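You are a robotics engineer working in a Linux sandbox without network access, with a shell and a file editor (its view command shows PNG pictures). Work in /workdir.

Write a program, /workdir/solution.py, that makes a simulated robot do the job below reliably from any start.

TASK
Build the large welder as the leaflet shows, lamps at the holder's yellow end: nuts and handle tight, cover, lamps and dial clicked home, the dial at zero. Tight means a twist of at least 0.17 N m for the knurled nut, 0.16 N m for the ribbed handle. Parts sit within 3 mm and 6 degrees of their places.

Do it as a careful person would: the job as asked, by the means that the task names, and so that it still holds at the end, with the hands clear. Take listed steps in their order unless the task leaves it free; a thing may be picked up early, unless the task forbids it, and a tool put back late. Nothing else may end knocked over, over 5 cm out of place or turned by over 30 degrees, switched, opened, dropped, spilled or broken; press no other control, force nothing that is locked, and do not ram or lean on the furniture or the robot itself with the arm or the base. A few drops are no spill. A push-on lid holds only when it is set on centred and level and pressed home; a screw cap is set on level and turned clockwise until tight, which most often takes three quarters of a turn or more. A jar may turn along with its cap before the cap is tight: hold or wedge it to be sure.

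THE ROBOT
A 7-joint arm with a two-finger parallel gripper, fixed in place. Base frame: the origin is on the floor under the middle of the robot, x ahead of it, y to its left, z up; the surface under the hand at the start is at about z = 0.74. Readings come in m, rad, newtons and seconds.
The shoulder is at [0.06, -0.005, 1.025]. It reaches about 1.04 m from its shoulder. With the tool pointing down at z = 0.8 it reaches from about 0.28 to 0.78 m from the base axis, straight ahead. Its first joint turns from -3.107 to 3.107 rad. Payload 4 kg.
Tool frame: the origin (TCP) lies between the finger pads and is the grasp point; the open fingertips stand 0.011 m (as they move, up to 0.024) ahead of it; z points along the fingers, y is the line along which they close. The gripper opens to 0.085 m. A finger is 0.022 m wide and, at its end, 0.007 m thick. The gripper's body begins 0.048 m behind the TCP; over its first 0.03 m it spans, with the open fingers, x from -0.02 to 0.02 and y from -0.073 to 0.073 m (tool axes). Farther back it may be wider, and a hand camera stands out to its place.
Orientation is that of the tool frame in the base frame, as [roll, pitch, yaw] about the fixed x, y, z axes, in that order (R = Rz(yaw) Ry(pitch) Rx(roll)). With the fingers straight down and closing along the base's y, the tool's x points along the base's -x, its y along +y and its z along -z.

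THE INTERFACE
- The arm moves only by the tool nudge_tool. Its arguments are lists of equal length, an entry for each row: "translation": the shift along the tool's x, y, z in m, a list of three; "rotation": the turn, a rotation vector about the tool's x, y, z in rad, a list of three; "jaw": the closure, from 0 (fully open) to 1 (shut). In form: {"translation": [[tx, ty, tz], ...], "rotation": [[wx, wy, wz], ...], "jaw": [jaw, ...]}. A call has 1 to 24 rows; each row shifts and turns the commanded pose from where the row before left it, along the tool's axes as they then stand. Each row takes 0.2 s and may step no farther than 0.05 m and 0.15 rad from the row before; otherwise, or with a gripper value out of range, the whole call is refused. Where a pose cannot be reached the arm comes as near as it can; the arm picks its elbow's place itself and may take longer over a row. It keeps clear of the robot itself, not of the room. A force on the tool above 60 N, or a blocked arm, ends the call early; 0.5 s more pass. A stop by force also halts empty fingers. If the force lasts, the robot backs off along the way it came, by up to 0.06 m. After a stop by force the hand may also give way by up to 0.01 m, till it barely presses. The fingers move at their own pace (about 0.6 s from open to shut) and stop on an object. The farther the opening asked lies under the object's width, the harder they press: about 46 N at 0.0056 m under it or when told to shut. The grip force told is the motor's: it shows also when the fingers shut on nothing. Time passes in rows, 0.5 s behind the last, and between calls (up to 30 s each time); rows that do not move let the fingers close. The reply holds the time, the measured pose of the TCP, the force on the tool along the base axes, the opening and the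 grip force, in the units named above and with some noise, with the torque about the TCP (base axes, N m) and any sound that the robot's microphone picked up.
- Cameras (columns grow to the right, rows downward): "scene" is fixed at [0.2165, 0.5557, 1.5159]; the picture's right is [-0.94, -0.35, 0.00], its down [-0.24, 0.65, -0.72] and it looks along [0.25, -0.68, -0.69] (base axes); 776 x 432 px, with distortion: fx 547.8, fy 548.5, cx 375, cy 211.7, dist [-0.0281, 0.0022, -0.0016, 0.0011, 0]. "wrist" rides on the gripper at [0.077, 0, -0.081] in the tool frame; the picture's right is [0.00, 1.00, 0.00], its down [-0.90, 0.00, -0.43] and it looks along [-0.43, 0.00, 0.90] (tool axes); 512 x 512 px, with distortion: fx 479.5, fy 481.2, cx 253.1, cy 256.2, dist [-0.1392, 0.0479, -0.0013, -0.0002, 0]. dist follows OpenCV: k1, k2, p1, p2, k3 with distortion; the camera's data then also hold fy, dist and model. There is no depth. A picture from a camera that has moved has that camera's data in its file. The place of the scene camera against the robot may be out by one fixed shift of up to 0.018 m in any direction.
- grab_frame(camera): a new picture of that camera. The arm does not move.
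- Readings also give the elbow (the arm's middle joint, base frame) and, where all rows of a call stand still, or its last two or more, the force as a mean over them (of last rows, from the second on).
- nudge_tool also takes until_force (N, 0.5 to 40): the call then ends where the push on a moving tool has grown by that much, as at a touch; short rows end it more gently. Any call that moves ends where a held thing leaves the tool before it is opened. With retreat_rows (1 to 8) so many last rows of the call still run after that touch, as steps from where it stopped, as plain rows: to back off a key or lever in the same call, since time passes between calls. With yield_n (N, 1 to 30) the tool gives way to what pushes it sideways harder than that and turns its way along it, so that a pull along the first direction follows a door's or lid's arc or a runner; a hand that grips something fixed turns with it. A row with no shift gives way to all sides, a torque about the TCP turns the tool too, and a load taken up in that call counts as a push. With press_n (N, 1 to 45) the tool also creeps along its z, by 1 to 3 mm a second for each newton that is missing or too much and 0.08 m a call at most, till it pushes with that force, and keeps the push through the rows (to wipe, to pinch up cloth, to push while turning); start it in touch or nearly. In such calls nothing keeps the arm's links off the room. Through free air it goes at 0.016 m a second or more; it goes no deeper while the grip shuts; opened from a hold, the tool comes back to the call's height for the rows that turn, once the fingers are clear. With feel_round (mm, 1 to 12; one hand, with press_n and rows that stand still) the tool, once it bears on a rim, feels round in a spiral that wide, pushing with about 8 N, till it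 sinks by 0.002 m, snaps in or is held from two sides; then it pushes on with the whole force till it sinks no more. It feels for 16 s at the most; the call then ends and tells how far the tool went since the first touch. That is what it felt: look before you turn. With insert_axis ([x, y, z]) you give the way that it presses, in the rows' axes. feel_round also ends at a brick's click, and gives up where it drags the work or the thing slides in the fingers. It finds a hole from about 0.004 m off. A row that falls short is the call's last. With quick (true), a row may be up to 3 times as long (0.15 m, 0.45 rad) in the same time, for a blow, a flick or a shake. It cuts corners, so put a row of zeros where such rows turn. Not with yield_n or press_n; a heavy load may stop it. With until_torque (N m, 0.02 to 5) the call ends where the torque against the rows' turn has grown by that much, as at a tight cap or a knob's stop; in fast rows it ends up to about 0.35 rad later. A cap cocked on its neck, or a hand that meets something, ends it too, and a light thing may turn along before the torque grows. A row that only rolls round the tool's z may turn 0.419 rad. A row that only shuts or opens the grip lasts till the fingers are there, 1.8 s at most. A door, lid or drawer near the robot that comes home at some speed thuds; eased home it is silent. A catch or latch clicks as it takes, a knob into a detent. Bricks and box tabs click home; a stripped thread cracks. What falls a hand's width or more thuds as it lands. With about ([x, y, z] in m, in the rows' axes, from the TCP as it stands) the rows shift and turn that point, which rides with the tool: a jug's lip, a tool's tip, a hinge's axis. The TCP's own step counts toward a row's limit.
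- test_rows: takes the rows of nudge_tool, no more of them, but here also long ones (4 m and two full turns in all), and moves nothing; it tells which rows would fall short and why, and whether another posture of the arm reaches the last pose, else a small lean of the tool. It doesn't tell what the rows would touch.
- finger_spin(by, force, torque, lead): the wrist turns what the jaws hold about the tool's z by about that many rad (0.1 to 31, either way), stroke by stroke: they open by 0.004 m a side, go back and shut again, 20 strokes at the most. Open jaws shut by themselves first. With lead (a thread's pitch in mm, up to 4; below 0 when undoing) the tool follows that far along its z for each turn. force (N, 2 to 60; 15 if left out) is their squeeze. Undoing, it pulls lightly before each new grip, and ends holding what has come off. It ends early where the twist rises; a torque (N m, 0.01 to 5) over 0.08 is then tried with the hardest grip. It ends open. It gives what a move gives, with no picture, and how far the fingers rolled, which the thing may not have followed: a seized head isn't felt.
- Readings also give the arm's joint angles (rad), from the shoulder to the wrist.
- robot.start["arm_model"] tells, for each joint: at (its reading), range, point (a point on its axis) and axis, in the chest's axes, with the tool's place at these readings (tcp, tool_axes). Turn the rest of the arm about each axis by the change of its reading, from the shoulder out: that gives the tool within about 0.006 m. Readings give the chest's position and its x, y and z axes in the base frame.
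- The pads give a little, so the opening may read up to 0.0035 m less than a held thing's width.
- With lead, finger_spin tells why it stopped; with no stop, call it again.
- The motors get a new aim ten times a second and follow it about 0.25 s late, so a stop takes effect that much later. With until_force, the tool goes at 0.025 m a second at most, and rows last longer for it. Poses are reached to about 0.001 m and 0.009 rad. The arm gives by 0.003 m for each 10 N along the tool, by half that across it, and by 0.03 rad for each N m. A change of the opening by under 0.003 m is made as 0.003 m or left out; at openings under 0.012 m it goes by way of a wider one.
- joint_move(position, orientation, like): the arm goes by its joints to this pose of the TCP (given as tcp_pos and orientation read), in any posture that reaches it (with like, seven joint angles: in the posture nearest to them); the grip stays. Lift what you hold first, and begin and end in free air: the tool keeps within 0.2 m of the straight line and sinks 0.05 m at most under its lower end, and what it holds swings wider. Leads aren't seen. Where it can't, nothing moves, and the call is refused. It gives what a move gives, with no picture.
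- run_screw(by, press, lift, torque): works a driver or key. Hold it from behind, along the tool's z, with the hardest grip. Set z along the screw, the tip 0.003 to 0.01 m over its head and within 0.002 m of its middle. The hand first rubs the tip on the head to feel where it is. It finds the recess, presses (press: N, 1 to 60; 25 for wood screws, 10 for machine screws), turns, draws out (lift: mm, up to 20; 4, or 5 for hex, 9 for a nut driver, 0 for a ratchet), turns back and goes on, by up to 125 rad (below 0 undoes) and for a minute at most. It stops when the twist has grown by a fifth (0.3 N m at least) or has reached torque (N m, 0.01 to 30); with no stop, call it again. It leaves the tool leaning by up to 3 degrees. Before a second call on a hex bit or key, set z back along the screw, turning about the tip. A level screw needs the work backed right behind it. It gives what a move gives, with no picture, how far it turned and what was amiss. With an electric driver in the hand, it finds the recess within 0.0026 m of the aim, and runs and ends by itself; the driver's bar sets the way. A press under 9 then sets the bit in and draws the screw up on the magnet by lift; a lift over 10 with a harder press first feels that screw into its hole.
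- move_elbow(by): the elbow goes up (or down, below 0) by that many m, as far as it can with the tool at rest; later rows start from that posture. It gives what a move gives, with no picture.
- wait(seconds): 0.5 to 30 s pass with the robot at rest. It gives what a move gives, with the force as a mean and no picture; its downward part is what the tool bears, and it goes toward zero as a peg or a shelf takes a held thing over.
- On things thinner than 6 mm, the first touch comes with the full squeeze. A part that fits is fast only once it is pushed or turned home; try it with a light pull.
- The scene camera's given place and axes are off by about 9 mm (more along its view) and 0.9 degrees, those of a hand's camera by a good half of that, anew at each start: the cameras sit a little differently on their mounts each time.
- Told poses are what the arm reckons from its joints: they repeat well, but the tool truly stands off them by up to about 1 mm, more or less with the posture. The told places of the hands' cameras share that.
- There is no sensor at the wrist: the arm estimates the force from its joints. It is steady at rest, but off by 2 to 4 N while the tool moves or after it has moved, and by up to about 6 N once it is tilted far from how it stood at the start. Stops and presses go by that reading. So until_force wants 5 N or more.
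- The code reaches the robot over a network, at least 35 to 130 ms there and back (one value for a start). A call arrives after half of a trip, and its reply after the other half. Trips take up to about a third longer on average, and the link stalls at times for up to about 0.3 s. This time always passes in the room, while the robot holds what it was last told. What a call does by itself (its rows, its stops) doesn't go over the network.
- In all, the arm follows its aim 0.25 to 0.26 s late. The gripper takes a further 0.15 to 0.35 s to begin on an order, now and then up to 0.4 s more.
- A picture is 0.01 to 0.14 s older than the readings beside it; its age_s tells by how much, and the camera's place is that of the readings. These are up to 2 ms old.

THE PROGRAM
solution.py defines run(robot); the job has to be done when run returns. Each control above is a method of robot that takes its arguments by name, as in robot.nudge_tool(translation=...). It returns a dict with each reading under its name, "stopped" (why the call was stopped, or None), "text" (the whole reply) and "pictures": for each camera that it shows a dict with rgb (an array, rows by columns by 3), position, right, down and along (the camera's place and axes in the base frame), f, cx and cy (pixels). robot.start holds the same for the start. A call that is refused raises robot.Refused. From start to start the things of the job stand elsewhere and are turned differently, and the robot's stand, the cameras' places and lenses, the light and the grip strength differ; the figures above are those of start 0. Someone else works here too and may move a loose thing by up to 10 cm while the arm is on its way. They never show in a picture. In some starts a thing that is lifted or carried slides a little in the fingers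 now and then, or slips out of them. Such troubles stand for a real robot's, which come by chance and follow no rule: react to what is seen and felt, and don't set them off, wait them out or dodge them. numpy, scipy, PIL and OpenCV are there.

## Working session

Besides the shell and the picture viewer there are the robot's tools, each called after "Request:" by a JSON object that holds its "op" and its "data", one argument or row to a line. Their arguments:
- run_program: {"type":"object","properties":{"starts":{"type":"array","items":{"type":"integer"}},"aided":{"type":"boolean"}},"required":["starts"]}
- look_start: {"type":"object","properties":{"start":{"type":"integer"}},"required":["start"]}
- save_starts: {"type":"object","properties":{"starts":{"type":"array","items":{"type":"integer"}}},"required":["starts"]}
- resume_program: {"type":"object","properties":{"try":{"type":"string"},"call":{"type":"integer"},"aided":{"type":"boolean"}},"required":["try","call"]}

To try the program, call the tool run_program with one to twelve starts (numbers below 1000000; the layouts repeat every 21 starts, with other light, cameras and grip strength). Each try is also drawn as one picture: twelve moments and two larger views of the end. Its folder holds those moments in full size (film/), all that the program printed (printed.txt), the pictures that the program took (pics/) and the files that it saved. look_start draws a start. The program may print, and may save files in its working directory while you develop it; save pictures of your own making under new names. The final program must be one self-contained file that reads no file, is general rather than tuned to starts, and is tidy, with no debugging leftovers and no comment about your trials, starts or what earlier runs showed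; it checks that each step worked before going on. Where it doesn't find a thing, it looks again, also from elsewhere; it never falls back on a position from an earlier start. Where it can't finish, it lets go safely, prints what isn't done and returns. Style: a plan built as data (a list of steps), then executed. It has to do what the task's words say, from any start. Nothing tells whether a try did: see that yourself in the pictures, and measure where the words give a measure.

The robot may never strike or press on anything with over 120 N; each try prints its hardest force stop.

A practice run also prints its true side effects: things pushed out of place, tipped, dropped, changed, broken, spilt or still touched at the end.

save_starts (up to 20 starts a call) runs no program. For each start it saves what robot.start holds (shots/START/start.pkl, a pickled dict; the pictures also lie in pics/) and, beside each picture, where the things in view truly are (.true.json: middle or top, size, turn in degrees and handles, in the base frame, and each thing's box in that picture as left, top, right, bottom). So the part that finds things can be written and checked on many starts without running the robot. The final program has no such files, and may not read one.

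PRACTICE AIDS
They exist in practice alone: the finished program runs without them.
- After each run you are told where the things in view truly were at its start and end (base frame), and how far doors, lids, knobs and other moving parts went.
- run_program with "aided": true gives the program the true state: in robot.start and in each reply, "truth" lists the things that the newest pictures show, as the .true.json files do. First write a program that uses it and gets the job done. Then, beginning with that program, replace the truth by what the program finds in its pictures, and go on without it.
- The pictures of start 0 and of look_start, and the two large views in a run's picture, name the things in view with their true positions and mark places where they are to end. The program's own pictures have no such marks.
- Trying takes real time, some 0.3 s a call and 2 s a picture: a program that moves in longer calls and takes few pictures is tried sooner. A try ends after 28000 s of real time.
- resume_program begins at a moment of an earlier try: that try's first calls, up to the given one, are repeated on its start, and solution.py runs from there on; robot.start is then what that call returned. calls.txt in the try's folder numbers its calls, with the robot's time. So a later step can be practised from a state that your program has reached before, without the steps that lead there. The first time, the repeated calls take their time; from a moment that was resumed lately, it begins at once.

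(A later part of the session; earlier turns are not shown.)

```bash
cd /workdir && ls -la . src dev && cat src/p1_geo.py
```

```text
.:
total 52
drwxr-xr-x  9 agent agent 4096 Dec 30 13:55 .
drwxr-xr-x 22 root  root  4096 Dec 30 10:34 ..
drwxr-xr-x  2 agent agent 4096 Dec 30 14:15 dev
drwxr-xr-x  2 agent agent 4096 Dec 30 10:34 pics
drwxr-xr-x 28 agent agent 4096 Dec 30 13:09 runs
drwxr-xr-x 22 agent agent 4096 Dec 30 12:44 shots
-rw-r--r--  1 agent agent 4772 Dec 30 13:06 solution.py
drwxr-xr-x  2 agent agent 4096 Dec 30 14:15 src
drwxr-xr-x  3 agent agent 4096 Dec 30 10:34 start0
drwxr-xr-x  2 agent agent 4096 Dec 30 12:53 view

dev:
total 3492
drwxr-xr-x 2 agent agent    4096 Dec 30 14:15 .
drwxr-xr-x 9 agent agent    4096 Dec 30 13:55 ..
-rw-r--r-- 1 agent agent     176 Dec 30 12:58 D004.npy
-rw-r--r-- 1 agent agent     176 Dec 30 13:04 D006.npy
-rw-r--r-- 1 agent agent    2144 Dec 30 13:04 calib0.py
-rw-r--r-- 1 agent agent     268 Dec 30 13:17 data.py
-rw-r--r-- 1 agent agent    1505 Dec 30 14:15 draw.py
-rw-r--r-- 1 agent agent     831 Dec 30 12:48 e1.py
-rw-r--r-- 1 agent agent    1804 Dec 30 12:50 e2.py
-rw-r--r-- 1 agent agent    2680 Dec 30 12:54 e3.py
-rw-r--r-- 1 agent agent    2184 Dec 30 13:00 e4.py
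-rw-r--r-- 1 agent agent    1341 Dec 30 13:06 e5.py
-rw-r--r-- 1 agent agent    4185 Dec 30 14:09 found0.pkl
-rw-r--r-- 1 agent agent    4185 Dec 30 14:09 found1.pkl
-rw-r--r-- 1 agent agent    4185 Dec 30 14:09 found10.pkl
-rw-r--r-- 1 agent agent    4185 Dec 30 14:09 found11.pkl
-rw-r--r-- 1 agent agent    4185 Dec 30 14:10 found12.pkl
-rw-r--r-- 1 agent agent    3991 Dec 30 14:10 found13.pkl
-rw-r--r-- 1 agent agent    4185 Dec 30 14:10 found14.pkl
-rw-r--r-- 1 agent agent    3993 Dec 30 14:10 found15.pkl
-rw-r--r-- 1 agent agent    4185 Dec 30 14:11 found16.pkl
-rw-r--r-- 1 agent agent    4185 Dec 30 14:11 found17.pkl
-rw-r--r-- 1 agent agent    4185 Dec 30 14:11 found18.pkl
-rw-r--r-- 1 agent agent    4185 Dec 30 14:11 found19.pkl
-rw-r--r-- 1 agent agent    4185 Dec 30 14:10 found2.pkl
-rw-r--r-- 1 agent agent    4185 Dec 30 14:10 found3.pkl
-rw-r--r-- 1 agent agent    4376 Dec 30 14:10 found5.pkl
-rw-r--r-- 1 agent agent    4185 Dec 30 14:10 found6.pkl
-rw-r--r-- 1 agent agent    4185 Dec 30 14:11 found7.pkl
-rw-r--r-- 1 agent agent    4185 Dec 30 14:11 found8.pkl
-rw-r--r-- 1 agent agent    4185 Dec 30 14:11 found9.pkl
-rw-r--r-- 1 agent agent    2900 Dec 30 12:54 lib0.py
-rw-r--r-- 1 agent agent    3431 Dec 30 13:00 lib1.py
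-rw-r--r-- 1 agent agent    2089 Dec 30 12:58 m1.py
-rw-r--r-- 1 agent agent    3297 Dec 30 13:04 m2.py
-rw-r--r-- 1 agent agent    1250 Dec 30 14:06 m3.py
-rw-r--r-- 1 agent agent    4782 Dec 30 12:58 meas.py
-rw-r--r-- 1 agent agent    6278 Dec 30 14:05 mounts.pkl
-rw-r--r-- 1 agent agent    6278 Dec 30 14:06 mounts2.pkl
-rw-r--r-- 1 agent agent    1410 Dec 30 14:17 o1.txt
-rw-r--r-- 1 agent agent    1416 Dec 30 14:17 o2.txt
-rw-r--r-- 1 agent agent    1052 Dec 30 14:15 off.py
-rw-r--r-- 1 agent agent     909 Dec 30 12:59 rel.py
-rw-r--r-- 1 agent agent     603 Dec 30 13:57 t1.py
-rw-r--r-- 1 agent agent     861 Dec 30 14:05 t2.py
-rw-r--r-- 1 agent agent    1997 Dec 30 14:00 t3.py
-rw-r--r-- 1 agent agent    1526 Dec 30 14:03 t4.py
-rw-r--r-- 1 agent agent    1239 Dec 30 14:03 t5.py
-rw-r--r-- 1 agent agent    1069 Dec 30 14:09 t6.py
-rw-r--r-- 1 agent agent    2217 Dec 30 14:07 t7.py
-rw-r--r-- 1 agent agent    1840 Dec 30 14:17 t8.py
-rw-r--r-- 1 agent agent 3281037 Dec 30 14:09 tones.pkl

src:
total 60
drwxr-xr-x 2 agent agent  4096 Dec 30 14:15 .
drwxr-xr-x 9 agent agent  4096 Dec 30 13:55 ..
-rw-r--r-- 1 agent agent 14181 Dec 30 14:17 p1_geo.py
-rw-r--r-- 1 agent agent 19450 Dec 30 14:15 p2_see.py
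-rw-r--r-- 1 agent agent 12797 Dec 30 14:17 p3_arm.py
"""Builds the large pipe welder as its leaflet shows.

Every part is a small model of boxes and rods. The hand camera is calibrated against the
holder and the fingers, the parts are found and measured by fitting their models to its
pictures, and PLAN is then carried out step by step, each step being checked.
"""
import itertools
from dataclasses import dataclass
from functools import cached_property, lru_cache

import cv2
import numpy as np
from scipy.optimize import least_squares
from scipy.spatial.transform import Rotation

MM = 1e-3
PI = np.pi
TABLE = 0.74
X, Y, Z = np.eye(3)
inv = np.linalg.inv
norm = np.linalg.norm


# ---------------------------------------------------------------- poses

def pose(position=(0, 0, 0), rotation=np.eye(3)):
    T = np.eye(4)
    T[:3, :3], T[:3, 3] = rotation, position
    return T


def turn(vector):
    return pose(rotation=cv2.Rodrigues(np.array(vector, float))[0])


def rotvec(T):
    return Rotation.from_matrix(T[:3, :3]).as_rotvec()


def place(T, points):
    return np.asarray(points) @ T[:3, :3].T + T[:3, 3]


def twisted(T, twist, centre):
    """T shifted by twist[:3] and turned about centre by twist[3:]."""
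    return pose(centre + twist[:3]) @ turn(twist[3:]) @ pose(-centre) @ T


def apart(A, B):
    """Distance and angle between two poses."""
    return norm(A[:3, 3] - B[:3, 3]), norm(rotvec(inv(A) @ B))


def wrap(angle):
    return (angle + PI) % (2 * PI) - PI


def heading(vector):
    return np.arctan2(vector[1], vector[0])


def outward(angle):
    return np.array([np.cos(angle), np.sin(angle), 0.0])


def spread(low, high, step):
    """Middles of the equal pieces, none longer than step, that fill an interval."""
    count = max(1, int(np.ceil((high - low) / step)))
    return low + (np.arange(count) + 0.5) * (high - low) / count


def grid(*axes):
    return np.stack(np.meshgrid(*axes, indexing="ij"), -1).reshape(-1, len(axes))


# ---------------------------------------------------------------- shapes

(BENCH, BLUE, GOLD, GREEN, RED, BLACK, WHITE, GREY, WOOD, SHINY, HOLE, PAPER) = range(12)


def box(x0, x1, y0, y1, z0, z1, colour):
    return x0, x1, y0, y1, z0, z1, False, colour


def slab(x, y, z0, z1, colour):
    return box(-x, x, -y, y, z0, z1, colour)


def rod(radius, z0, z1, colour, x=0.0, y=0.0):
    return x - radius, x + radius, y - radius, y + radius, z0, z1, True, colour


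def spot(radius, z, colour=HOLE, x=0.0, y=0.0):
    """A hole or a round mark in a top face."""
    return rod(radius, z - 0.5, z, colour, x, y)


def patch(x0, x1, y0, y1, z, colour=HOLE):
    """A slot or a straight mark in a top face."""
    return box(x0, x1, y0, y1, z - 0.5, z, colour)


class Shape:
    """Boxes and upright rods, given in mm. Where faces coincide, the later solid shows."""

    def __init__(self, *solids):
        table = np.array(solids, float)
        self.low, self.high = table[:, 0:6:2] * MM, table[:, 1:6:2] * MM
        self.middle, self.half = (self.high + self.low) / 2, (self.high - self.low) / 2
        self.round, self.colour = table[:, 6] > 0, table[:, 7].astype(int)
        self.corners = grid(*zip(self.low.min(0), self.high.max(0)))
        self.centre = self.corners.mean(0)
        self.radius = norm(self.corners[0] - self.centre)
        self.spacing = np.clip(self.radius / 20, 1.0 * MM, 8 * MM)

    @cached_property
    def rims(self):
        """Points on the edges that don't depend on the point of view, with their tangents."""
        return [np.vstack(column) for column in zip(*self._rims())]

    def _rims(self):
        for middle, half, is_round in zip(self.middle, self.half, self.round):
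            if is_round:
                angles = spread(0, 2 * PI, min(0.5, self.spacing / half[0]))
                ring = np.c_[np.cos(angles), np.sin(angles), 0 * angles]
                for side in (-1, 1):
                    yield middle + (ring + side * Z) * half, np.cross(Z, ring)
                continue
            for axis in np.flatnonzero(half > 1.2 * MM):
                steps = [[-h, h] for h in half]
                steps[axis] = spread(0.8 * MM - half[axis], half[axis] - 0.8 * MM, self.spacing)
                points = middle + grid(*steps)
                yield points, np.tile(np.eye(3)[axis], (len(points), 1))

    @cached_property
    def wires(self):
        """Points that cage the shape, close enough together for finding collisions."""
        points = [np.zeros((0, 3))]
        for middle, half, is_round in zip(self.middle, self.half, self.round):
            lines = [np.linspace(-h, h, 2 + int(h / max(2 * MM, self.radius / 40))) for h in half]
            if is_round:
                ring = np.array([outward(a) for a in spread(0, 2 * PI, 0.53)]) * half
                points += [middle + ring + z * Z for z in lines[2]]
                continue
            for axis in range(3):
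                points.append(middle + grid(*(lines[k] if k == axis else (-half[k], half[k]) for k in range(3))))
        return np.vstack(points)

    def edges(self, eye):
        """Points on the edges and outlines as seen from eye, with their tangents."""
        points, tangents = [self.rims[0]], [self.rims[1]]
        for index in np.flatnonzero(self.round & (self.half[:, 2] > 1.2 * MM)):
            middle, (radius, _, reach) = self.middle[index], self.half[index]
            sight = (eye - middle)[:2]
            if norm(sight) > 1.5 * radius:
                heights = spread(0.8 * MM - reach, reach - 0.8 * MM, self.spacing)
                for side in (-1, 1):
                    angle = heading(sight) + side * np.arccos(radius / norm(sight))
                    points.append(middle + radius * outward(angle) + np.outer(heights, Z))
                    tangents.append(np.tile(Z, (len(heights), 1)))
        return np.vstack(points), np.vstack(tangents)

    def cast(self, origin, rays, shrink=0.0):
        """How far each ray goes to the first solid (inf where it misses), and which that is."""
        half = np.maximum(self.half - shrink, 1e-6)
        start = ((origin[..., None, :] - self.middle) / half).T.astype(np.float32)
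        start = start.reshape(3, len(half), -1)
        way = (rays[:, None, :] / half).T.astype(np.float32) + np.float32(1e-9)
        centre, width = -start / way, abs(1 / way)
        if self.round.any():
            (sx, sy), (wx, wy) = start[:2, self.round], way[:2, self.round]
            square = wx * wx + wy * wy
            centre[:2, self.round] = -(sx * wx + sy * wy) / square
            width[:2, self.round] = np.sqrt(np.maximum(square - (sx * wy - sy * wx) ** 2, 0)) / square
        enter, leave = (centre - width).max(0), (centre + width).min(0)
        enter = np.where((enter < leave) & (leave > 0), enter, np.inf)
        enter *= 1 - 2e-5 * np.arange(len(half), dtype=np.float32)[:, None]
        return enter.min(0), enter.argmin(0)

    def distance(self, points):
        """Distance of points from the shape (below zero inside)."""
        offset = abs(points[:, None, :] - self.middle)
        offset[:, self.round, 0] = norm(offset[:, self.round, :2], axis=2)
        offset[:, self.round, 1] = 0
        offset -= self.half
        return (norm(np.maximum(offset, 0), axis=2) + np.minimum(offset.max(2), 0)).min(1)


SIDES = (-1, 1)
STUD = 56.0


@dataclass(eq=False)
class Kind:
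    """A kind of thing. Its frame has the origin under its middle, z up as it is fitted and
    x away from the holder's yellow end."""
    name: str
    shape: Shape
    count: int = 1
    same: int = 1       # turns about z in which it is the same; 0 for a round thing
    alike: int = 1      # turns about z in which it looks much the same
    rests: tuple = (0,)  # leans about y, in degrees, in which it can stand or lie
    hold: tuple = ()    # mm: height of the gripping point, how far the tips may pass it, widths across y and x


def lamp(name, colour):
    return Kind(name, Shape(rod(4.2, 0, 9.3, BLACK), rod(8, 9.3, 12, SHINY), rod(7.6, 12, 22, colour),
                            rod(5.2, 22, 24, colour)), same=0, rests=(90, 0, 180), hold=(18, 6, 15.6))


def tube(name, radius, height, bore, colour, hold):
    return Kind(name, Shape(rod(radius, 0, height, colour), spot(bore, height, SHINY)),
                count=2, same=0, rests=(0, 90), hold=(*hold, 2 * radius))


HOLDER = Kind("holder", Shape(
    slab(98, 34, 0, 6, BLUE), box(-67, 78, -20, 20, 6, 36, BLUE), box(-78, -67, -20, 20, 6, 36, GOLD),
    patch(-67, 67, -10.7, 10.7, 36, BLUE),
    *[rod(5.3, 6, 9.5, SHINY, 88 * i, 22 * j) for i in SIDES for j in SIDES]), alike=2)
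LEAFLET = Kind("leaflet", Shape(box(0, 3, -210, 210, 0, 297, PAPER)), rests=(29,))
RACK = Kind("rack", Shape(
    slab(115, 18, 0, 24, WOOD), *[spot(r, 24, HOLE, 48 * i - 96) for i, r in enumerate((6.6, 6.6, 4.4, 5, 5))]), alike=2)
PLATE = Kind("heating plate", Shape(
    slab(66, 10, 0, 70, GREY), spot(4.3, 70), *[spot(6.3, 70, HOLE, 27 * i) for i in SIDES],
    *[rod(2.85, 70, 130, SHINY, STUD * i) for i in SIDES]), same=2, hold=(64, 16, 20))
PROBE = Kind("temperature probe", Shape(
    rod(3.6, 0, 32, GOLD), rod(6, 32, 45, RED), rod(1.8, 45, 48, GOLD)), same=0, rests=(0, 90), hold=(41, 7, 12))
HEATER = Kind("cartridge heater", Shape(
    rod(5.75, 0, 48, SHINY), rod(8.2, 48, 61, WHITE), rod(1.8, 61, 64, GOLD)),
    count=2, same=0, rests=(0, 90), hold=(57, 7, 16.4))
CERAMIC = tube("ceramic spacer", 9, 24, 4.2, WHITE, hold=(18, 12))
SHIELD = Kind("heat shield", Shape(
    slab(70, 24, 12.5, 14.5, GREY), box(-70, 70, -24, -22, 0, 12.5, SHINY), box(-70, 70, 22, 24, 0, 12.5, SHINY),
    patch(-36, 36, -4.8, 4.8, 14.5), *[spot(3.6, 14.5, HOLE, STUD * i) for i in SIDES]),
    same=2, hold=(11, 8, 48))
SPACER = tube("short spacer", 8.8, 14, 4.2, BLACK, hold=(10, 7))
FLANGE = Kind("mounting flange", Shape(
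    slab(75, 29, 0, 8, BLACK), *[spot(3.8, 8, HOLE, STUD * i) for i in SIDES],
    box(-40.2, -10.7, -14, 14, 8, 10, BLACK), patch(-38.2, -12.7, -12, 12, 10, BLACK),
    box(-10.7, 43.6, -18.4, 18.4, 8, 10, BLACK), patch(-8.9, 41.6, -16.4, 16.4, 10, BLACK),
    *[box(67 * i - 3, 67 * i + 3, 21 * j - 3, 21 * j + 3, 8, 15, BLACK) for i in SIDES for j in SIDES]),
    alike=2, hold=(6, 5, 58))
NUT = tube("knurled nut", 11, 12.6, 3.6, GOLD, hold=(9.5, 6))
THERMOSTAT = Kind("thermostat", Shape(
    slab(12.5, 10.7, 0, 15, BLACK), slab(14.2, 11.4, 15, 17, GREY), rod(2.8, 17, 39, SHINY),
    *[box(12.5, 16.7, 6.5 * j - 2.5, 6.5 * j + 2.5, 8, 9, GOLD) for j in SIDES]),
    alike=4, hold=(14, 9, 22.8))
COOLER = Kind("cooler", Shape(
    slab(24, 15.5, 0, 14, SHINY), box(-24, 16, -15.5, 15.5, 14, 15, GREY),
    *[patch(x, x + 2.6, -15.5, 15.5, 14) for x in (16, 20)]), alike=2, hold=(11, 6, 31, 48))
COVER = Kind("cover", Shape(
    slab(75, 29, 0, 28, GREEN), spot(10.7, 28, WHITE, -59, -14), spot(10.7, 28, RED, -59, 14),
    *[spot(r, 28, colour, -59, 14 * j) for r, colour in ((7, GREEN), (4.8, HOLE)) for j in SIDES],
    spot(5.1, 28, HOLE, -26.8), rod(4, 28, 40, SHINY, 24)), alike=2, hold=(20, 13, 58))
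DIAL = Kind("dial", Shape(rod(12.5, 0, 16, BLACK), patch(-1, 1, -12, -1, 16, WHITE)),
            alike=24, hold=(12, 9, 25))
WHITE_LAMP, RED_LAMP = lamp("white lamp", WHITE), lamp("red lamp", RED)
HANDLE = Kind("handle", Shape(rod(17, 0, 92, GREEN), rod(4, 0, 0.5, HOLE)),
              same=0, rests=(90, 0, 180), hold=(56, 16, 34))

KINDS = (HOLDER, LEAFLET, COVER, RACK, PLATE, FLANGE, SHIELD, HANDLE, COOLER, THERMOSTAT,
         DIAL, NUT, SPACER, HEATER, PROBE, CERAMIC, RED_LAMP, WHITE_LAMP)


@dataclass(eq=False)
class Thing:
    """One thing of a kind, where it is taken to be."""
    kind: Kind
    pose: np.ndarray
    score: float = 0.0
    loose: bool = True

    @property
    def shape(self):
        return self.kind.shape

    @property
    def centre(self):
        return place(self.pose, self.shape.centre)

    def cast(self, origin, rays, shrink=0.0):
        return self.shape.cast(place(inv(self.pose), origin), rays @ self.pose[:3, :3], shrink)

    def distance(self, points):
        return self.shape.distance(place(inv(self.pose), points))


def resting(kind, lean, floor=TABLE):
    """Pose of a kind that rests with this lean (degrees), its centre over the origin."""
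    shape, T = kind.shape, turn(np.radians(lean) * Y)
    lowest = place(T, shape.corners)[:, 2].min()
    return pose(place(T, shape.centre) * [-1, -1, 0] + (floor - lowest) * Z) @ T


def gap(one, other, enough):
    """The distance between two things, or enough where they are farther apart than that."""
    for a, b in ((one, other), (other, one)):
        if a.distance([b.centre])[0] > b.shape.radius + enough:
            return enough
    for a, b in ((one, other), (other, one)):
        points = place(inv(a.pose) @ b.pose, b.shape.wires)
        points = points[((points > a.shape.corners[0] - enough) & (points < a.shape.corners[-1] + enough)).all(1)]
        if len(points):
            enough = min(enough, a.shape.distance(points).min())
    return enough


def tip_ahead(width):
    """How far the fingertips stand ahead of the TCP at this opening."""
    return np.sqrt(0.05685 ** 2 - (width / 2 - 0.0053) ** 2) - 0.0323


# Boxes of a finger: x, y outward from its gripping face, z from its tip.
PADS = (-10.4, 11, 1.7, 6.85, -37, -2.9), (-10.4, 0, 0, 1.7, -37, -4.5), (-6, 6, 0, 1.7, -12, 0)
SHADE = (-12, 12, -0.7, 8, -39, 0.7), (-9, 9, 7, 17, -40, -6), (-15, 15, 3, 60, -62, -36)
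BULK = ((-11, 11, 0, 7, -38, -3), (-9.7, 9.7, 0, 7, -4, -1.2), (-7.5, 7.5, 0, 7, -2, 0),
        (-8, 8, 7, 15, -38, -6), (-14, 14, 3, 24, -50, -30), (-20, 20, 3, 38, -70, -44))
PALM = Kind("palm", Shape(slab(20, 73, -85, -48, BLACK), rod(46, -150, -78, BLACK),
                          box(35, 100, -47, 47, -140, -70, BLACK), box(-63, -40, -28, 28, -125, -88, BLACK)))
WRIST = Kind("wrist", Shape(rod(48, -350, -150, WHITE)))


@lru_cache(200)
def jaws(width, boxes):
    """Both fingers in the tool frame."""
    tip, inner = tip_ahead(width) / MM, width / 2 / MM
    return Kind("fingers", Shape(*[
        box(x0, x1, *sorted((side * (inner + y0), side * (inner + y1))), tip + z0, tip + z1, BLACK)
        for x0, x1, y0, y1, z0, z1 in boxes for side in SIDES]))
```

```bash
cd /workdir && cat src/p2_see.py
```

```text
# ---------------------------------------------------------------- pictures

CAMERA = pose((0.0769, 0, -0.0813)) @ turn(-0.4446 * Y) @ turn(PI / 2 * Z)  # in the tool frame
SIZE, FOCAL = 544, 480.0
LENS = np.array([[FOCAL, 0, (SIZE - 1) / 2], [0, FOCAL, (SIZE - 1) / 2], [0, 0, 1]])

# Colours as (brightness, red less green, blue less green) in logarithms, relative to the
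# bench top: label, mean, spread, weight.
PALETTE = (
    (BENCH, (-0.1, 0.0, 0.0), (0.2, 0.012, 0.02), 10),
    (BENCH, (-0.55, 0.005, -0.01), (0.2, 0.02, 0.035), 2),
    (BLUE, (-0.85, -0.5, 0.95), (0.35, 0.18, 0.2), 2),
    (GOLD, (-0.35, 0.14, -0.65), (0.35, 0.06, 0.25), 1),
    (GREEN, (-0.85, -1.7, -0.72), (0.35, 0.7, 0.18), 2),
    (RED, (-0.65, 1.15, 0.27), (0.3, 0.35, 0.1), 1),
    (BLACK, (-0.78, -0.1, 0.22), (0.22, 0.022, 0.04), 1),
    (BLACK, (-1.55, -0.02, 0.07), (0.35, 0.06, 0.09), 2),
    (WHITE, (0.4, -0.075, 0.135), (0.13, 0.016, 0.024), 0.5),
    (WHITE, (-0.08, -0.042, 0.088), (0.2, 0.018, 0.03), 0.5),
    (GREY, (0.2, -0.11, 0.21), (0.26, 0.02, 0.026), 1),
    (WOOD, (-0.27, 0.13, -0.11), (0.14, 0.025, 0.035), 0.5),
    (WOOD, (-1.0, 0.16, -0.12), (0.25, 0.035, 0.045), 0.5),
)

# How well a pixel's label (column) suits a model's colour (row).
SUITS = np.eye(12, dtype=np.float32)
SUITS[WHITE, GREY] = 0.5
SUITS[GREY, WHITE] = 0.7
SUITS[SHINY, [GREY, WHITE, BLACK, BENCH, GOLD]] = 1, 1, 0.8, 0.7, 0.5
SUITS[HOLE, [BLACK, BENCH, WOOD]] = 1, 0.5, 0.5
SUITS[PAPER, [WHITE, GREY, BLACK, BLUE, GREEN, RED, GOLD]] = 1, 1, 0.6, 0.6, 0.6, 0.6, 0.6


def tones(rgb):
    light = np.log(cv2.GaussianBlur(rgb.astype(np.float32), (0, 0), 0.7) + 8)
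    return cv2.transform(light, np.array([[1 / 3, 1 / 3, 1 / 3], [1, -1, 0], [0, -1, 1]]))


def bench_tone(rgb):
    """The colour of the bench top, which fills most of a picture of the work."""
    tone = tones(rgb)[::4, ::4].reshape(-1, 3)
    tan = (tone[:, 0] > 4) & (abs(tone[:, 1] - 0.14) < 0.16) & (abs(tone[:, 2] + 0.25) < 0.18)
    return np.median(tone[tan] if tan.any() else tone, axis=0)


def classify(rgb, bench):
    tone = cv2.split(tones(rgb) - bench)
    best = np.full(rgb.shape[:2], np.inf, np.float32)
    labels = np.zeros(rgb.shape[:2], np.uint8)
    for label, mean, width, weight in PALETTE:
        misfit = sum(np.square((t - m) / w) for t, m, w in zip(tone, mean, width))
        cost = (misfit + 6) * float(np.prod(width) / weight) ** 0.22
        labels[cost < best] = label
        best = np.minimum(best, cost)
    return labels


def camera_pose(picture):
    axes = np.c_[picture["right"], picture["down"], picture["along"]]
    return pose(picture["position"], Rotation.from_matrix(axes).as_matrix())


def lens_of(picture):
    matrix = [[picture["f"], 0, picture["cx"]], [0, picture.get("fy", picture["f"]), picture["cy"]], [0, 0, 1]]
    return np.array(matrix, float), np.array(picture.get("dist", [0] * 5), float)


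class View:
    """A picture of the hand camera with its distortion taken out."""

    def __init__(self, picture, tool, width, bench, mount):
        maps = cv2.initUndistortRectifyMap(*lens_of(picture), None, LENS, (SIZE, SIZE), cv2.CV_32FC1)
        rows, columns = picture["rgb"].shape[:2]
        self.rgb = cv2.remap(picture["rgb"], *maps, cv2.INTER_CUBIC, borderMode=cv2.BORDER_REPLICATE)
        self.inside = (maps[0] > 2) & (maps[0] < columns - 3) & (maps[1] > 2) & (maps[1] < rows - 3)
        self.labels = classify(self.rgb, bench)
        self.tool, self.width, self.told = tool, width, tool @ CAMERA
        self.fingers = Thing(jaws(width, PADS), tool)
        self.remount(mount)

    def remount(self, mount):
        self.pose = self.told @ mount
        self.eye = self.pose[:3, 3]
        self.open = self.inside.copy()
        hand = Thing(jaws(self.width, SHADE), self.tool)
        for low, high in zip(hand.shape.low, hand.shape.high):
            outline = cv2.convexHull(np.rint(self.project(place(hand.pose, grid(*zip(low, high))))).astype(np.int32))
            cv2.fillConvexPoly(self.open.view(np.uint8), outline, 0)
        self.free = self.open.copy()

    def project(self, points):
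        local = (points - self.eye) @ self.pose[:3, :3]
        return FOCAL * local[..., :2] / np.maximum(local[..., 2:], 0.01) + LENS[:2, 2]

    def rays(self, pixels):
        return np.c_[(pixels - LENS[:2, 2]) / FOCAL, np.ones(len(pixels))] @ self.pose[:3, :3].T

    def shows(self, points, mask=None):
        pixels = np.rint(self.project(points)).astype(int)
        u, v = np.clip(pixels, 0, SIZE - 1).T
        return (self.open if mask is None else mask)[v, u] & (pixels[:, 0] == u) & (pixels[:, 1] == v)

    def draw(self, thing, cells=48):
        """The thing's colours (-1 beside it) on a window of the picture, and that window."""
        outline = self.project(place(thing.pose, thing.shape.corners))
        low, high = np.clip(outline.min(0), 0, SIZE), np.clip(outline.max(0), 0, SIZE)
        step = max(1, round(np.sqrt(np.prod(high - low)) / cells))
        low, high = np.clip([low - 3 * step - 3, high + 3 * step + 3], 0, SIZE).astype(int)
        columns, rows = (np.arange(a, b, step) for a, b in zip(low, high))
        depth, solid = thing.cast(self.eye, self.rays(grid(rows, columns)[:, ::-1]))
        colours = np.where(depth < np.inf, thing.shape.colour[solid], -1).reshape(len(rows), len(columns))
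        return colours, np.s_[low[1]:high[1]:step, low[0]:high[0]:step]

    def explain(self, thing):
        """Takes the pixels that a known thing accounts for out of further searches."""
        colours, (rows, columns) = self.draw(thing, cells=110)
        window = np.s_[rows.start:rows.stop, columns.start:columns.stop]
        labels = self.labels[window]
        for colour in np.unique(colours[colours >= 0]):
            area = cv2.resize(np.uint8(colours == colour), None, fx=rows.step, fy=rows.step,
                              interpolation=cv2.INTER_NEAREST)
            area = cv2.dilate(area, np.ones((rows.step + 4,) * 2, np.uint8))[:labels.shape[0], :labels.shape[1]]
            self.free[window] &= ~((area > 0) & (SUITS[colour, labels] > 0) & (labels != BENCH))


# ---------------------------------------------------------------- fitting models to pictures

LEAST_SCORE = 0.3


def edge_terms(thing, view, blur, others=()):
    """Matches the thing's visible edges with the picture's, within about blur pixels. Gives
    the edge points, pixels moved per metre moved, offsets in pixels and weights."""
    eye = place(inv(thing.pose), view.eye)
    points, tangents = thing.shape.edges(eye)
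    world = place(thing.pose, points)
    keep = np.flatnonzero(view.shows(world, view.inside if thing is view.fingers else None))
    for cover in (thing, *others):
        if len(keep):
            keep = keep[cover.cast(view.eye, world[keep] - view.eye, 0.15 * MM)[0] > 0.999]
    if not len(keep):
        return np.zeros((0, 3)), np.zeros((0, 3)), np.zeros(0), np.zeros(0)
    world, sight = world[keep], world[keep] - view.eye
    across = np.cross(sight, tangents[keep] @ thing.pose[:3, :3].T)
    normal = across @ view.pose[:3, :2]
    length = norm(normal, axis=1, keepdims=True) + 1e-9
    slopes = FOCAL * across / length / (sight @ view.pose[:3, 2:3])
    steps = np.arange(-2.5 * blur - 1.5, 2.5 * blur + 1.6, 0.5)
    probes = np.float32(view.project(world)[:, None] + (normal / length)[:, None] * steps[:, None])
    profile = np.float32(cv2.remap(view.rgb, probes[..., 0], probes[..., 1], cv2.INTER_CUBIC))
    contrast = norm(profile[:, 3:] - profile[:, :-3], axis=2) / ((profile[:, 3:] + profile[:, :-3]).mean(2) + 60)
    before, here, after = contrast[:, :-2], contrast[:, 1:-1], contrast[:, 2:]
    peak = (here > before) & (here >= after)
    offsets = steps[1:-4] + 0.75 + 0.25 * (after - before) / np.where(peak, 2 * here - before - after, 1)
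    votes = peak * here ** 2 / (here ** 2 + 0.07 ** 2) * np.exp(-0.5 * (offsets / blur) ** 2)
    total = votes.sum(1)
    weights = total / (total + 0.15) * np.minimum(1, 3 * length[:, 0] / norm(sight, axis=1))
    return world, slopes, (votes * offsets).sum(1) / (total + 1e-9), weights


def jacobian(points, slopes, centre):
    return np.c_[slopes, np.cross(points - centre, slopes)]


def slide(thing, rise=0.0):
    """Freedom of a thing at rest: likely twists (rows), in the base frame."""
    spins = thing.kind.same != 0 or abs(thing.pose[2, 2]) < 0.9
    return np.diag([0.01, 0.01, rise, 0, 0, 0.2 * spins])


def fit(thing, views, freedom=None, others=(), blurs=(4, 3, 2, 1.5, 1, 0.8, 0.8)):
    """A copy of the thing, moved within its freedom till its edges lie on those seen."""
    freedom = slide(thing) if freedom is None else freedom
    moved, amounts = Thing(thing.kind, thing.pose), np.zeros(len(freedom))
    for blur in blurs:
        stiffness, pull = np.eye(len(freedom)), -amounts
        for view in views:
            points, slopes, offsets, weights = edge_terms(moved, view, blur, others)
            J = jacobian(points, slopes, moved.centre) @ freedom.T
            stiffness = stiffness + (J.T * weights) @ J / blur ** 2
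            pull = pull + J.T @ (weights * offsets) / blur ** 2
        amounts = amounts + np.linalg.solve(stiffness, pull) * (1.4 if blur > 1 else 1)
        moved.pose = twisted(thing.pose, amounts @ freedom, thing.centre)
    return moved


def edge_score(thing, views, others=()):
    """The share of the thing's visible edges that the pictures bear out."""
    weights = np.concatenate([edge_terms(thing, view, 0.8, others)[3] for view in views])
    return weights.sum() / (len(weights) + 5)


def colour_score(thing, views):
    """How well the thing's colours fill its outline, and how far they end there."""
    counts, hits, margin, spill, total = np.zeros(12), np.zeros(12), 1.0, 0.0, 1.0
    for view in views:
        colours, window = view.draw(thing)
        labels, free, within = view.labels[window], view.free[window], colours >= 0
        if not within.any():
            continue
        total += (within & view.open[window]).sum()
        counts += np.bincount(colours[within & free], minlength=12)
        hits += np.bincount(colours[within & free], SUITS[colours, labels][within & free], 12)
        near, far = (cv2.dilate(np.uint8(within), np.ones((k, k), np.uint8)) > 0 for k in (3, 7))
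        margin += (far & ~near & view.open[window]).sum()
        spill += (far & ~near & free & (labels != BENCH)).sum()
    weights = np.sqrt(counts) * np.where(np.isin(np.arange(12), (SHINY, HOLE)), 0.4, 1)
    filled = (weights * hits / (counts + 1e-9)).sum() / (weights.sum() + 1e-9)
    return filled * (1 - 0.8 * spill / margin) * min(1, 2.5 * counts.sum() / total)


def rate(thing, views, others=()):
    thing.score = colour_score(thing, views) * np.sqrt(edge_score(thing, views, others)) if views else 0.0
    return thing


def best_views(thing, views, most=4):
    """The views that show most of the thing, and largest."""
    probes = place(thing.pose, (thing.shape.corners + 2 * thing.shape.centre) / 3)
    worth = [view.shows(probes).mean() ** 2 / norm(view.eye - thing.centre) for view in views]
    return [views[i] for i in np.argsort(worth)[::-1][:most] if worth[i] > 0.3 * max(worth)]


def plan_view(kind, lean, floor):
    """Sample points of a resting kind as seen from above, with colours and weights; those
    just outside it expect bare bench."""
    thing = Thing(kind, resting(kind, lean, floor))
    reach = place(thing.pose, kind.shape.corners)[:, :2].max(0)
    step = max(2 * MM, np.sqrt(np.prod(reach)) / 4)
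    inner = grid(*(spread(-r, r, step) for r in reach))
    outer = grid(*(spread(-r - 1.2 * step, r + 1.2 * step, step) for r in reach))
    flat = np.vstack([inner, outer])
    depth, solid = thing.cast(np.c_[flat, np.full(len(flat), 2.0)], np.tile(-Z, (len(flat), 1)))
    hit = depth < np.inf
    top = np.flatnonzero(hit[:len(inner)])
    gaps = norm(flat[:, None] - flat[top], axis=2)
    rim = np.flatnonzero(~hit & (gaps.min(1) > 0.9 * step) & (gaps.min(1) < 1.9 * step))[::2]
    heights = 2.0 - depth[np.r_[top, top[gaps[rim].argmin(1)]]]
    colours = np.r_[kind.shape.colour[solid[top]], np.full(len(rim), BENCH)]
    weights = np.r_[np.full(len(top), 0.7 / len(top)), np.full(len(rim), 0.3 / len(rim))]
    return thing.pose, np.c_[flat[np.r_[top, rim]], heights], colours, weights


def scan(kind, lean, views, low, high, most, floor=TABLE):
    """The likeliest poses of a resting kind with its centre between two corners."""
    rest, points, colours, weights = plan_view(kind, lean, floor)
    cell = max(2 * MM, kind.shape.radius / 40)
    rim = int(kind.shape.radius * 1.5 / cell) + 4
    columns, rows = np.ceil((high - low)[:2] / cell).astype(int)
    size = (columns + 2 * rim, rows + 2 * rim)
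    layers = {}

    def layer(colour, level):
        if (colour, level) not in layers:
            plane = np.array([[cell, 0, low[0] - rim * cell], [0, cell, low[1] - rim * cell], [0, 0, level * 2 * cell], [0, 0, 1]])
            suits = np.resize(np.uint8(SUITS[colour] * 100), 256)
            sums = np.zeros((size[1], size[0], 2), np.float32)
            for view in views:
                pair = cv2.merge([cv2.LUT(view.labels, suits) * view.free, view.free.view(np.uint8)])
                sums += cv2.warpPerspective(pair, LENS @ (inv(view.pose) @ plane)[:3], size,
                                            flags=cv2.INTER_NEAREST | cv2.WARP_INVERSE_MAP)
            layers[colour, level] = (sums[..., 0] / 100 + (0.3 if colour == BENCH else 0.1)) / (sums[..., 1] + 0.3)
        return layers[colour, level]

    period = 2 * PI / kind.same if kind.same else 2 * PI * (lean % 180 != 0)
    best, best_yaw = np.zeros((2, rows, columns), np.float32)
    for yaw in spread(0, period, np.clip(2.2 * cell / kind.shape.radius, 0.05, 0.4)):
        total = np.zeros_like(best)
        shifts = np.rint(place(turn(yaw * Z), points)[:, :2] / cell).astype(int) + rim
        for (i, j), height, colour, weight in zip(shifts, points[:, 2], colours, weights):
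            cv2.scaleAdd(layer(colour, round(height / 2 / cell))[j:j + rows, i:i + columns], weight, total, total)
        best_yaw[total > best] = yaw
        best = np.maximum(best, total)
    found = []
    while len(found) < most and best.max() > 0.5:
        j, i = np.unravel_index(best.argmax(), best.shape)
        found.append(Thing(kind, pose((low[0] + i * cell, low[1] + j * cell, 0)) @ turn(best_yaw[j, i] * Z) @ rest, best[j, i]))
        cv2.circle(best, (int(i), int(j)), int(0.5 * kind.shape.radius / cell), 0, -1)
    return found


def search(kinds, views, low, high, known):
    """Finds one thing for each entry of kinds, with its centre between two corners. The best
    match is taken first and its pixels are then no longer free for the others."""
    options = []
    for kind in dict.fromkeys(kinds):
        floors = (TABLE, TABLE + 0.01) if kind.shape.radius < 0.035 else (TABLE,)
        for lean, floor in itertools.product(kind.rests, floors):
            for guess in scan(kind, lean, views, low, high, kinds.count(kind) + 1 + (floor == TABLE), floor):
                if colour_score(guess, best_views(guess, views, 2)) > 0.15:
                    options.append(settle(guess, views, beside(guess, known)))
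    wanted, found = list(kinds), []
    while options:
        best = max(options, key=lambda option: option.score)
        if best.score < LEAST_SCORE:
            break
        found.append(best)
        wanted.remove(best.kind)
        for view in views:
            view.explain(best)
        options = [option for option in options if option.kind in wanted and not overlap(option, best)]
        for option in beside(best, options, 0.04):
            rate(option, best_views(option, views), beside(option, known + found))
    return found


def beside(thing, things, gap=0.08):
    return [other for other in things if other is not thing and other.distance([thing.centre])[0] < thing.shape.radius + gap]


def overlap(one, other):
    return min(one.distance([other.centre])[0], other.distance([one.centre])[0]) < 0


def variants(thing):
    """The poses that could be taken for this one: turned about z, or end for end."""
    lying = abs(thing.pose[2, 2]) < 0.5 and thing.kind.same == 0
    turns = 2 if lying else thing.kind.alike
    return [Thing(thing.kind, twisted(thing.pose, np.r_[0, 0, 0, Z * 2 * PI * k / turns], thing.centre))
            for k in range(turns)]


def settle(thing, views, others=()):
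    """The best fit among a rough pose and its variants."""
    views = best_views(thing, views)
    freedom = slide(thing, rise=0.004 if len(views) > 1 and thing.shape.radius < 0.035 else 0.0005)
    options = variants(thing)
    if len(options) > 2:
        options = variants(fit(thing, views, freedom, others))
        options = sorted(options, key=lambda option: -colour_score(option, views))[:2]
    return max((rate(fit(option, views, freedom, others), views, others) for option in options),
               key=lambda option: option.score)


LOOSE = np.diag([0.02] * 3 + [0.05] * 3)
LEEWAY = np.r_[0.006, 0.006, 0.01, [0.012] * 3, 0.02, 0.02, 0.001, 1e-4, 1e-4, 0.1]


def rough_mount(holder, views):
    """A first guess of the camera's place on the hand, from the holder as each view has it."""
    seen = []
    for view in views:
        for guess in scan(HOLDER, 0, [view], holder.centre - 0.05, holder.centre + 0.05, 1):
            own = rate(fit(settle(guess, [view]), [view], LOOSE, blurs=(4, 4, 3, 3, 2, 2, 1, 1)), [view])
            if own.score > 0.5:
                seen.append((view, view.project(place(own.pose, own.shape.corners))))

    def misfit(amounts):
        corners = place(twisted(holder.pose, amounts[6:], holder.centre), holder.shape.corners)
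        mount = twisted(np.eye(4), amounts[:6], np.zeros(3))
        local = [place(inv(view.told @ mount), corners) for view, _ in seen]
        errors = [FOCAL * p[:, :2] / p[:, 2:] + LENS[:2, 2] - pixels for p, (_, pixels) in zip(local, seen)]
        return np.r_[np.ravel(errors), amounts / LEEWAY]

    amounts = least_squares(misfit, np.zeros(12), x_scale=LEEWAY, loss="soft_l1").x
    holder.pose = twisted(holder.pose, amounts[6:], holder.centre)
    return twisted(np.eye(4), amounts[:6], np.zeros(3))


def calibrate(holder, views):
    """Fits the camera's place on the hand and the holder's on the bench together."""
    mount, amounts = rough_mount(holder, views), np.zeros(12)
    start, better = holder.pose, mount
    for blur in (4, 4, 3, 3, 2, 2, 1.5, 1.5, 1, 1, 0.8, 0.8, 0.8):
        stiffness, pull = np.diag(LEEWAY ** -2.0), -amounts / LEEWAY ** 2
        for view in views:
            view.remount(better)
            for thing in (holder, view.fingers):
                points, slopes, offsets, weights = edge_terms(thing, view, blur)
                camera = -jacobian(place(inv(view.pose), points), slopes @ view.pose[:3, :3], 0)
                J = np.c_[camera, (thing is holder) * jacobian(points, slopes, start[:3, 3])]
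                stiffness = stiffness + (J.T * weights) @ J / blur ** 2
                pull = pull + J.T @ (weights * offsets) / blur ** 2
        amounts = amounts + np.linalg.solve(stiffness, pull) * (1.4 if blur > 1 else 1)
        holder.pose = twisted(start, amounts[6:], start[:3, 3])
        better = mount @ twisted(np.eye(4), amounts[:6], np.zeros(3))
    for view in views:
        view.remount(better)
    return better
```

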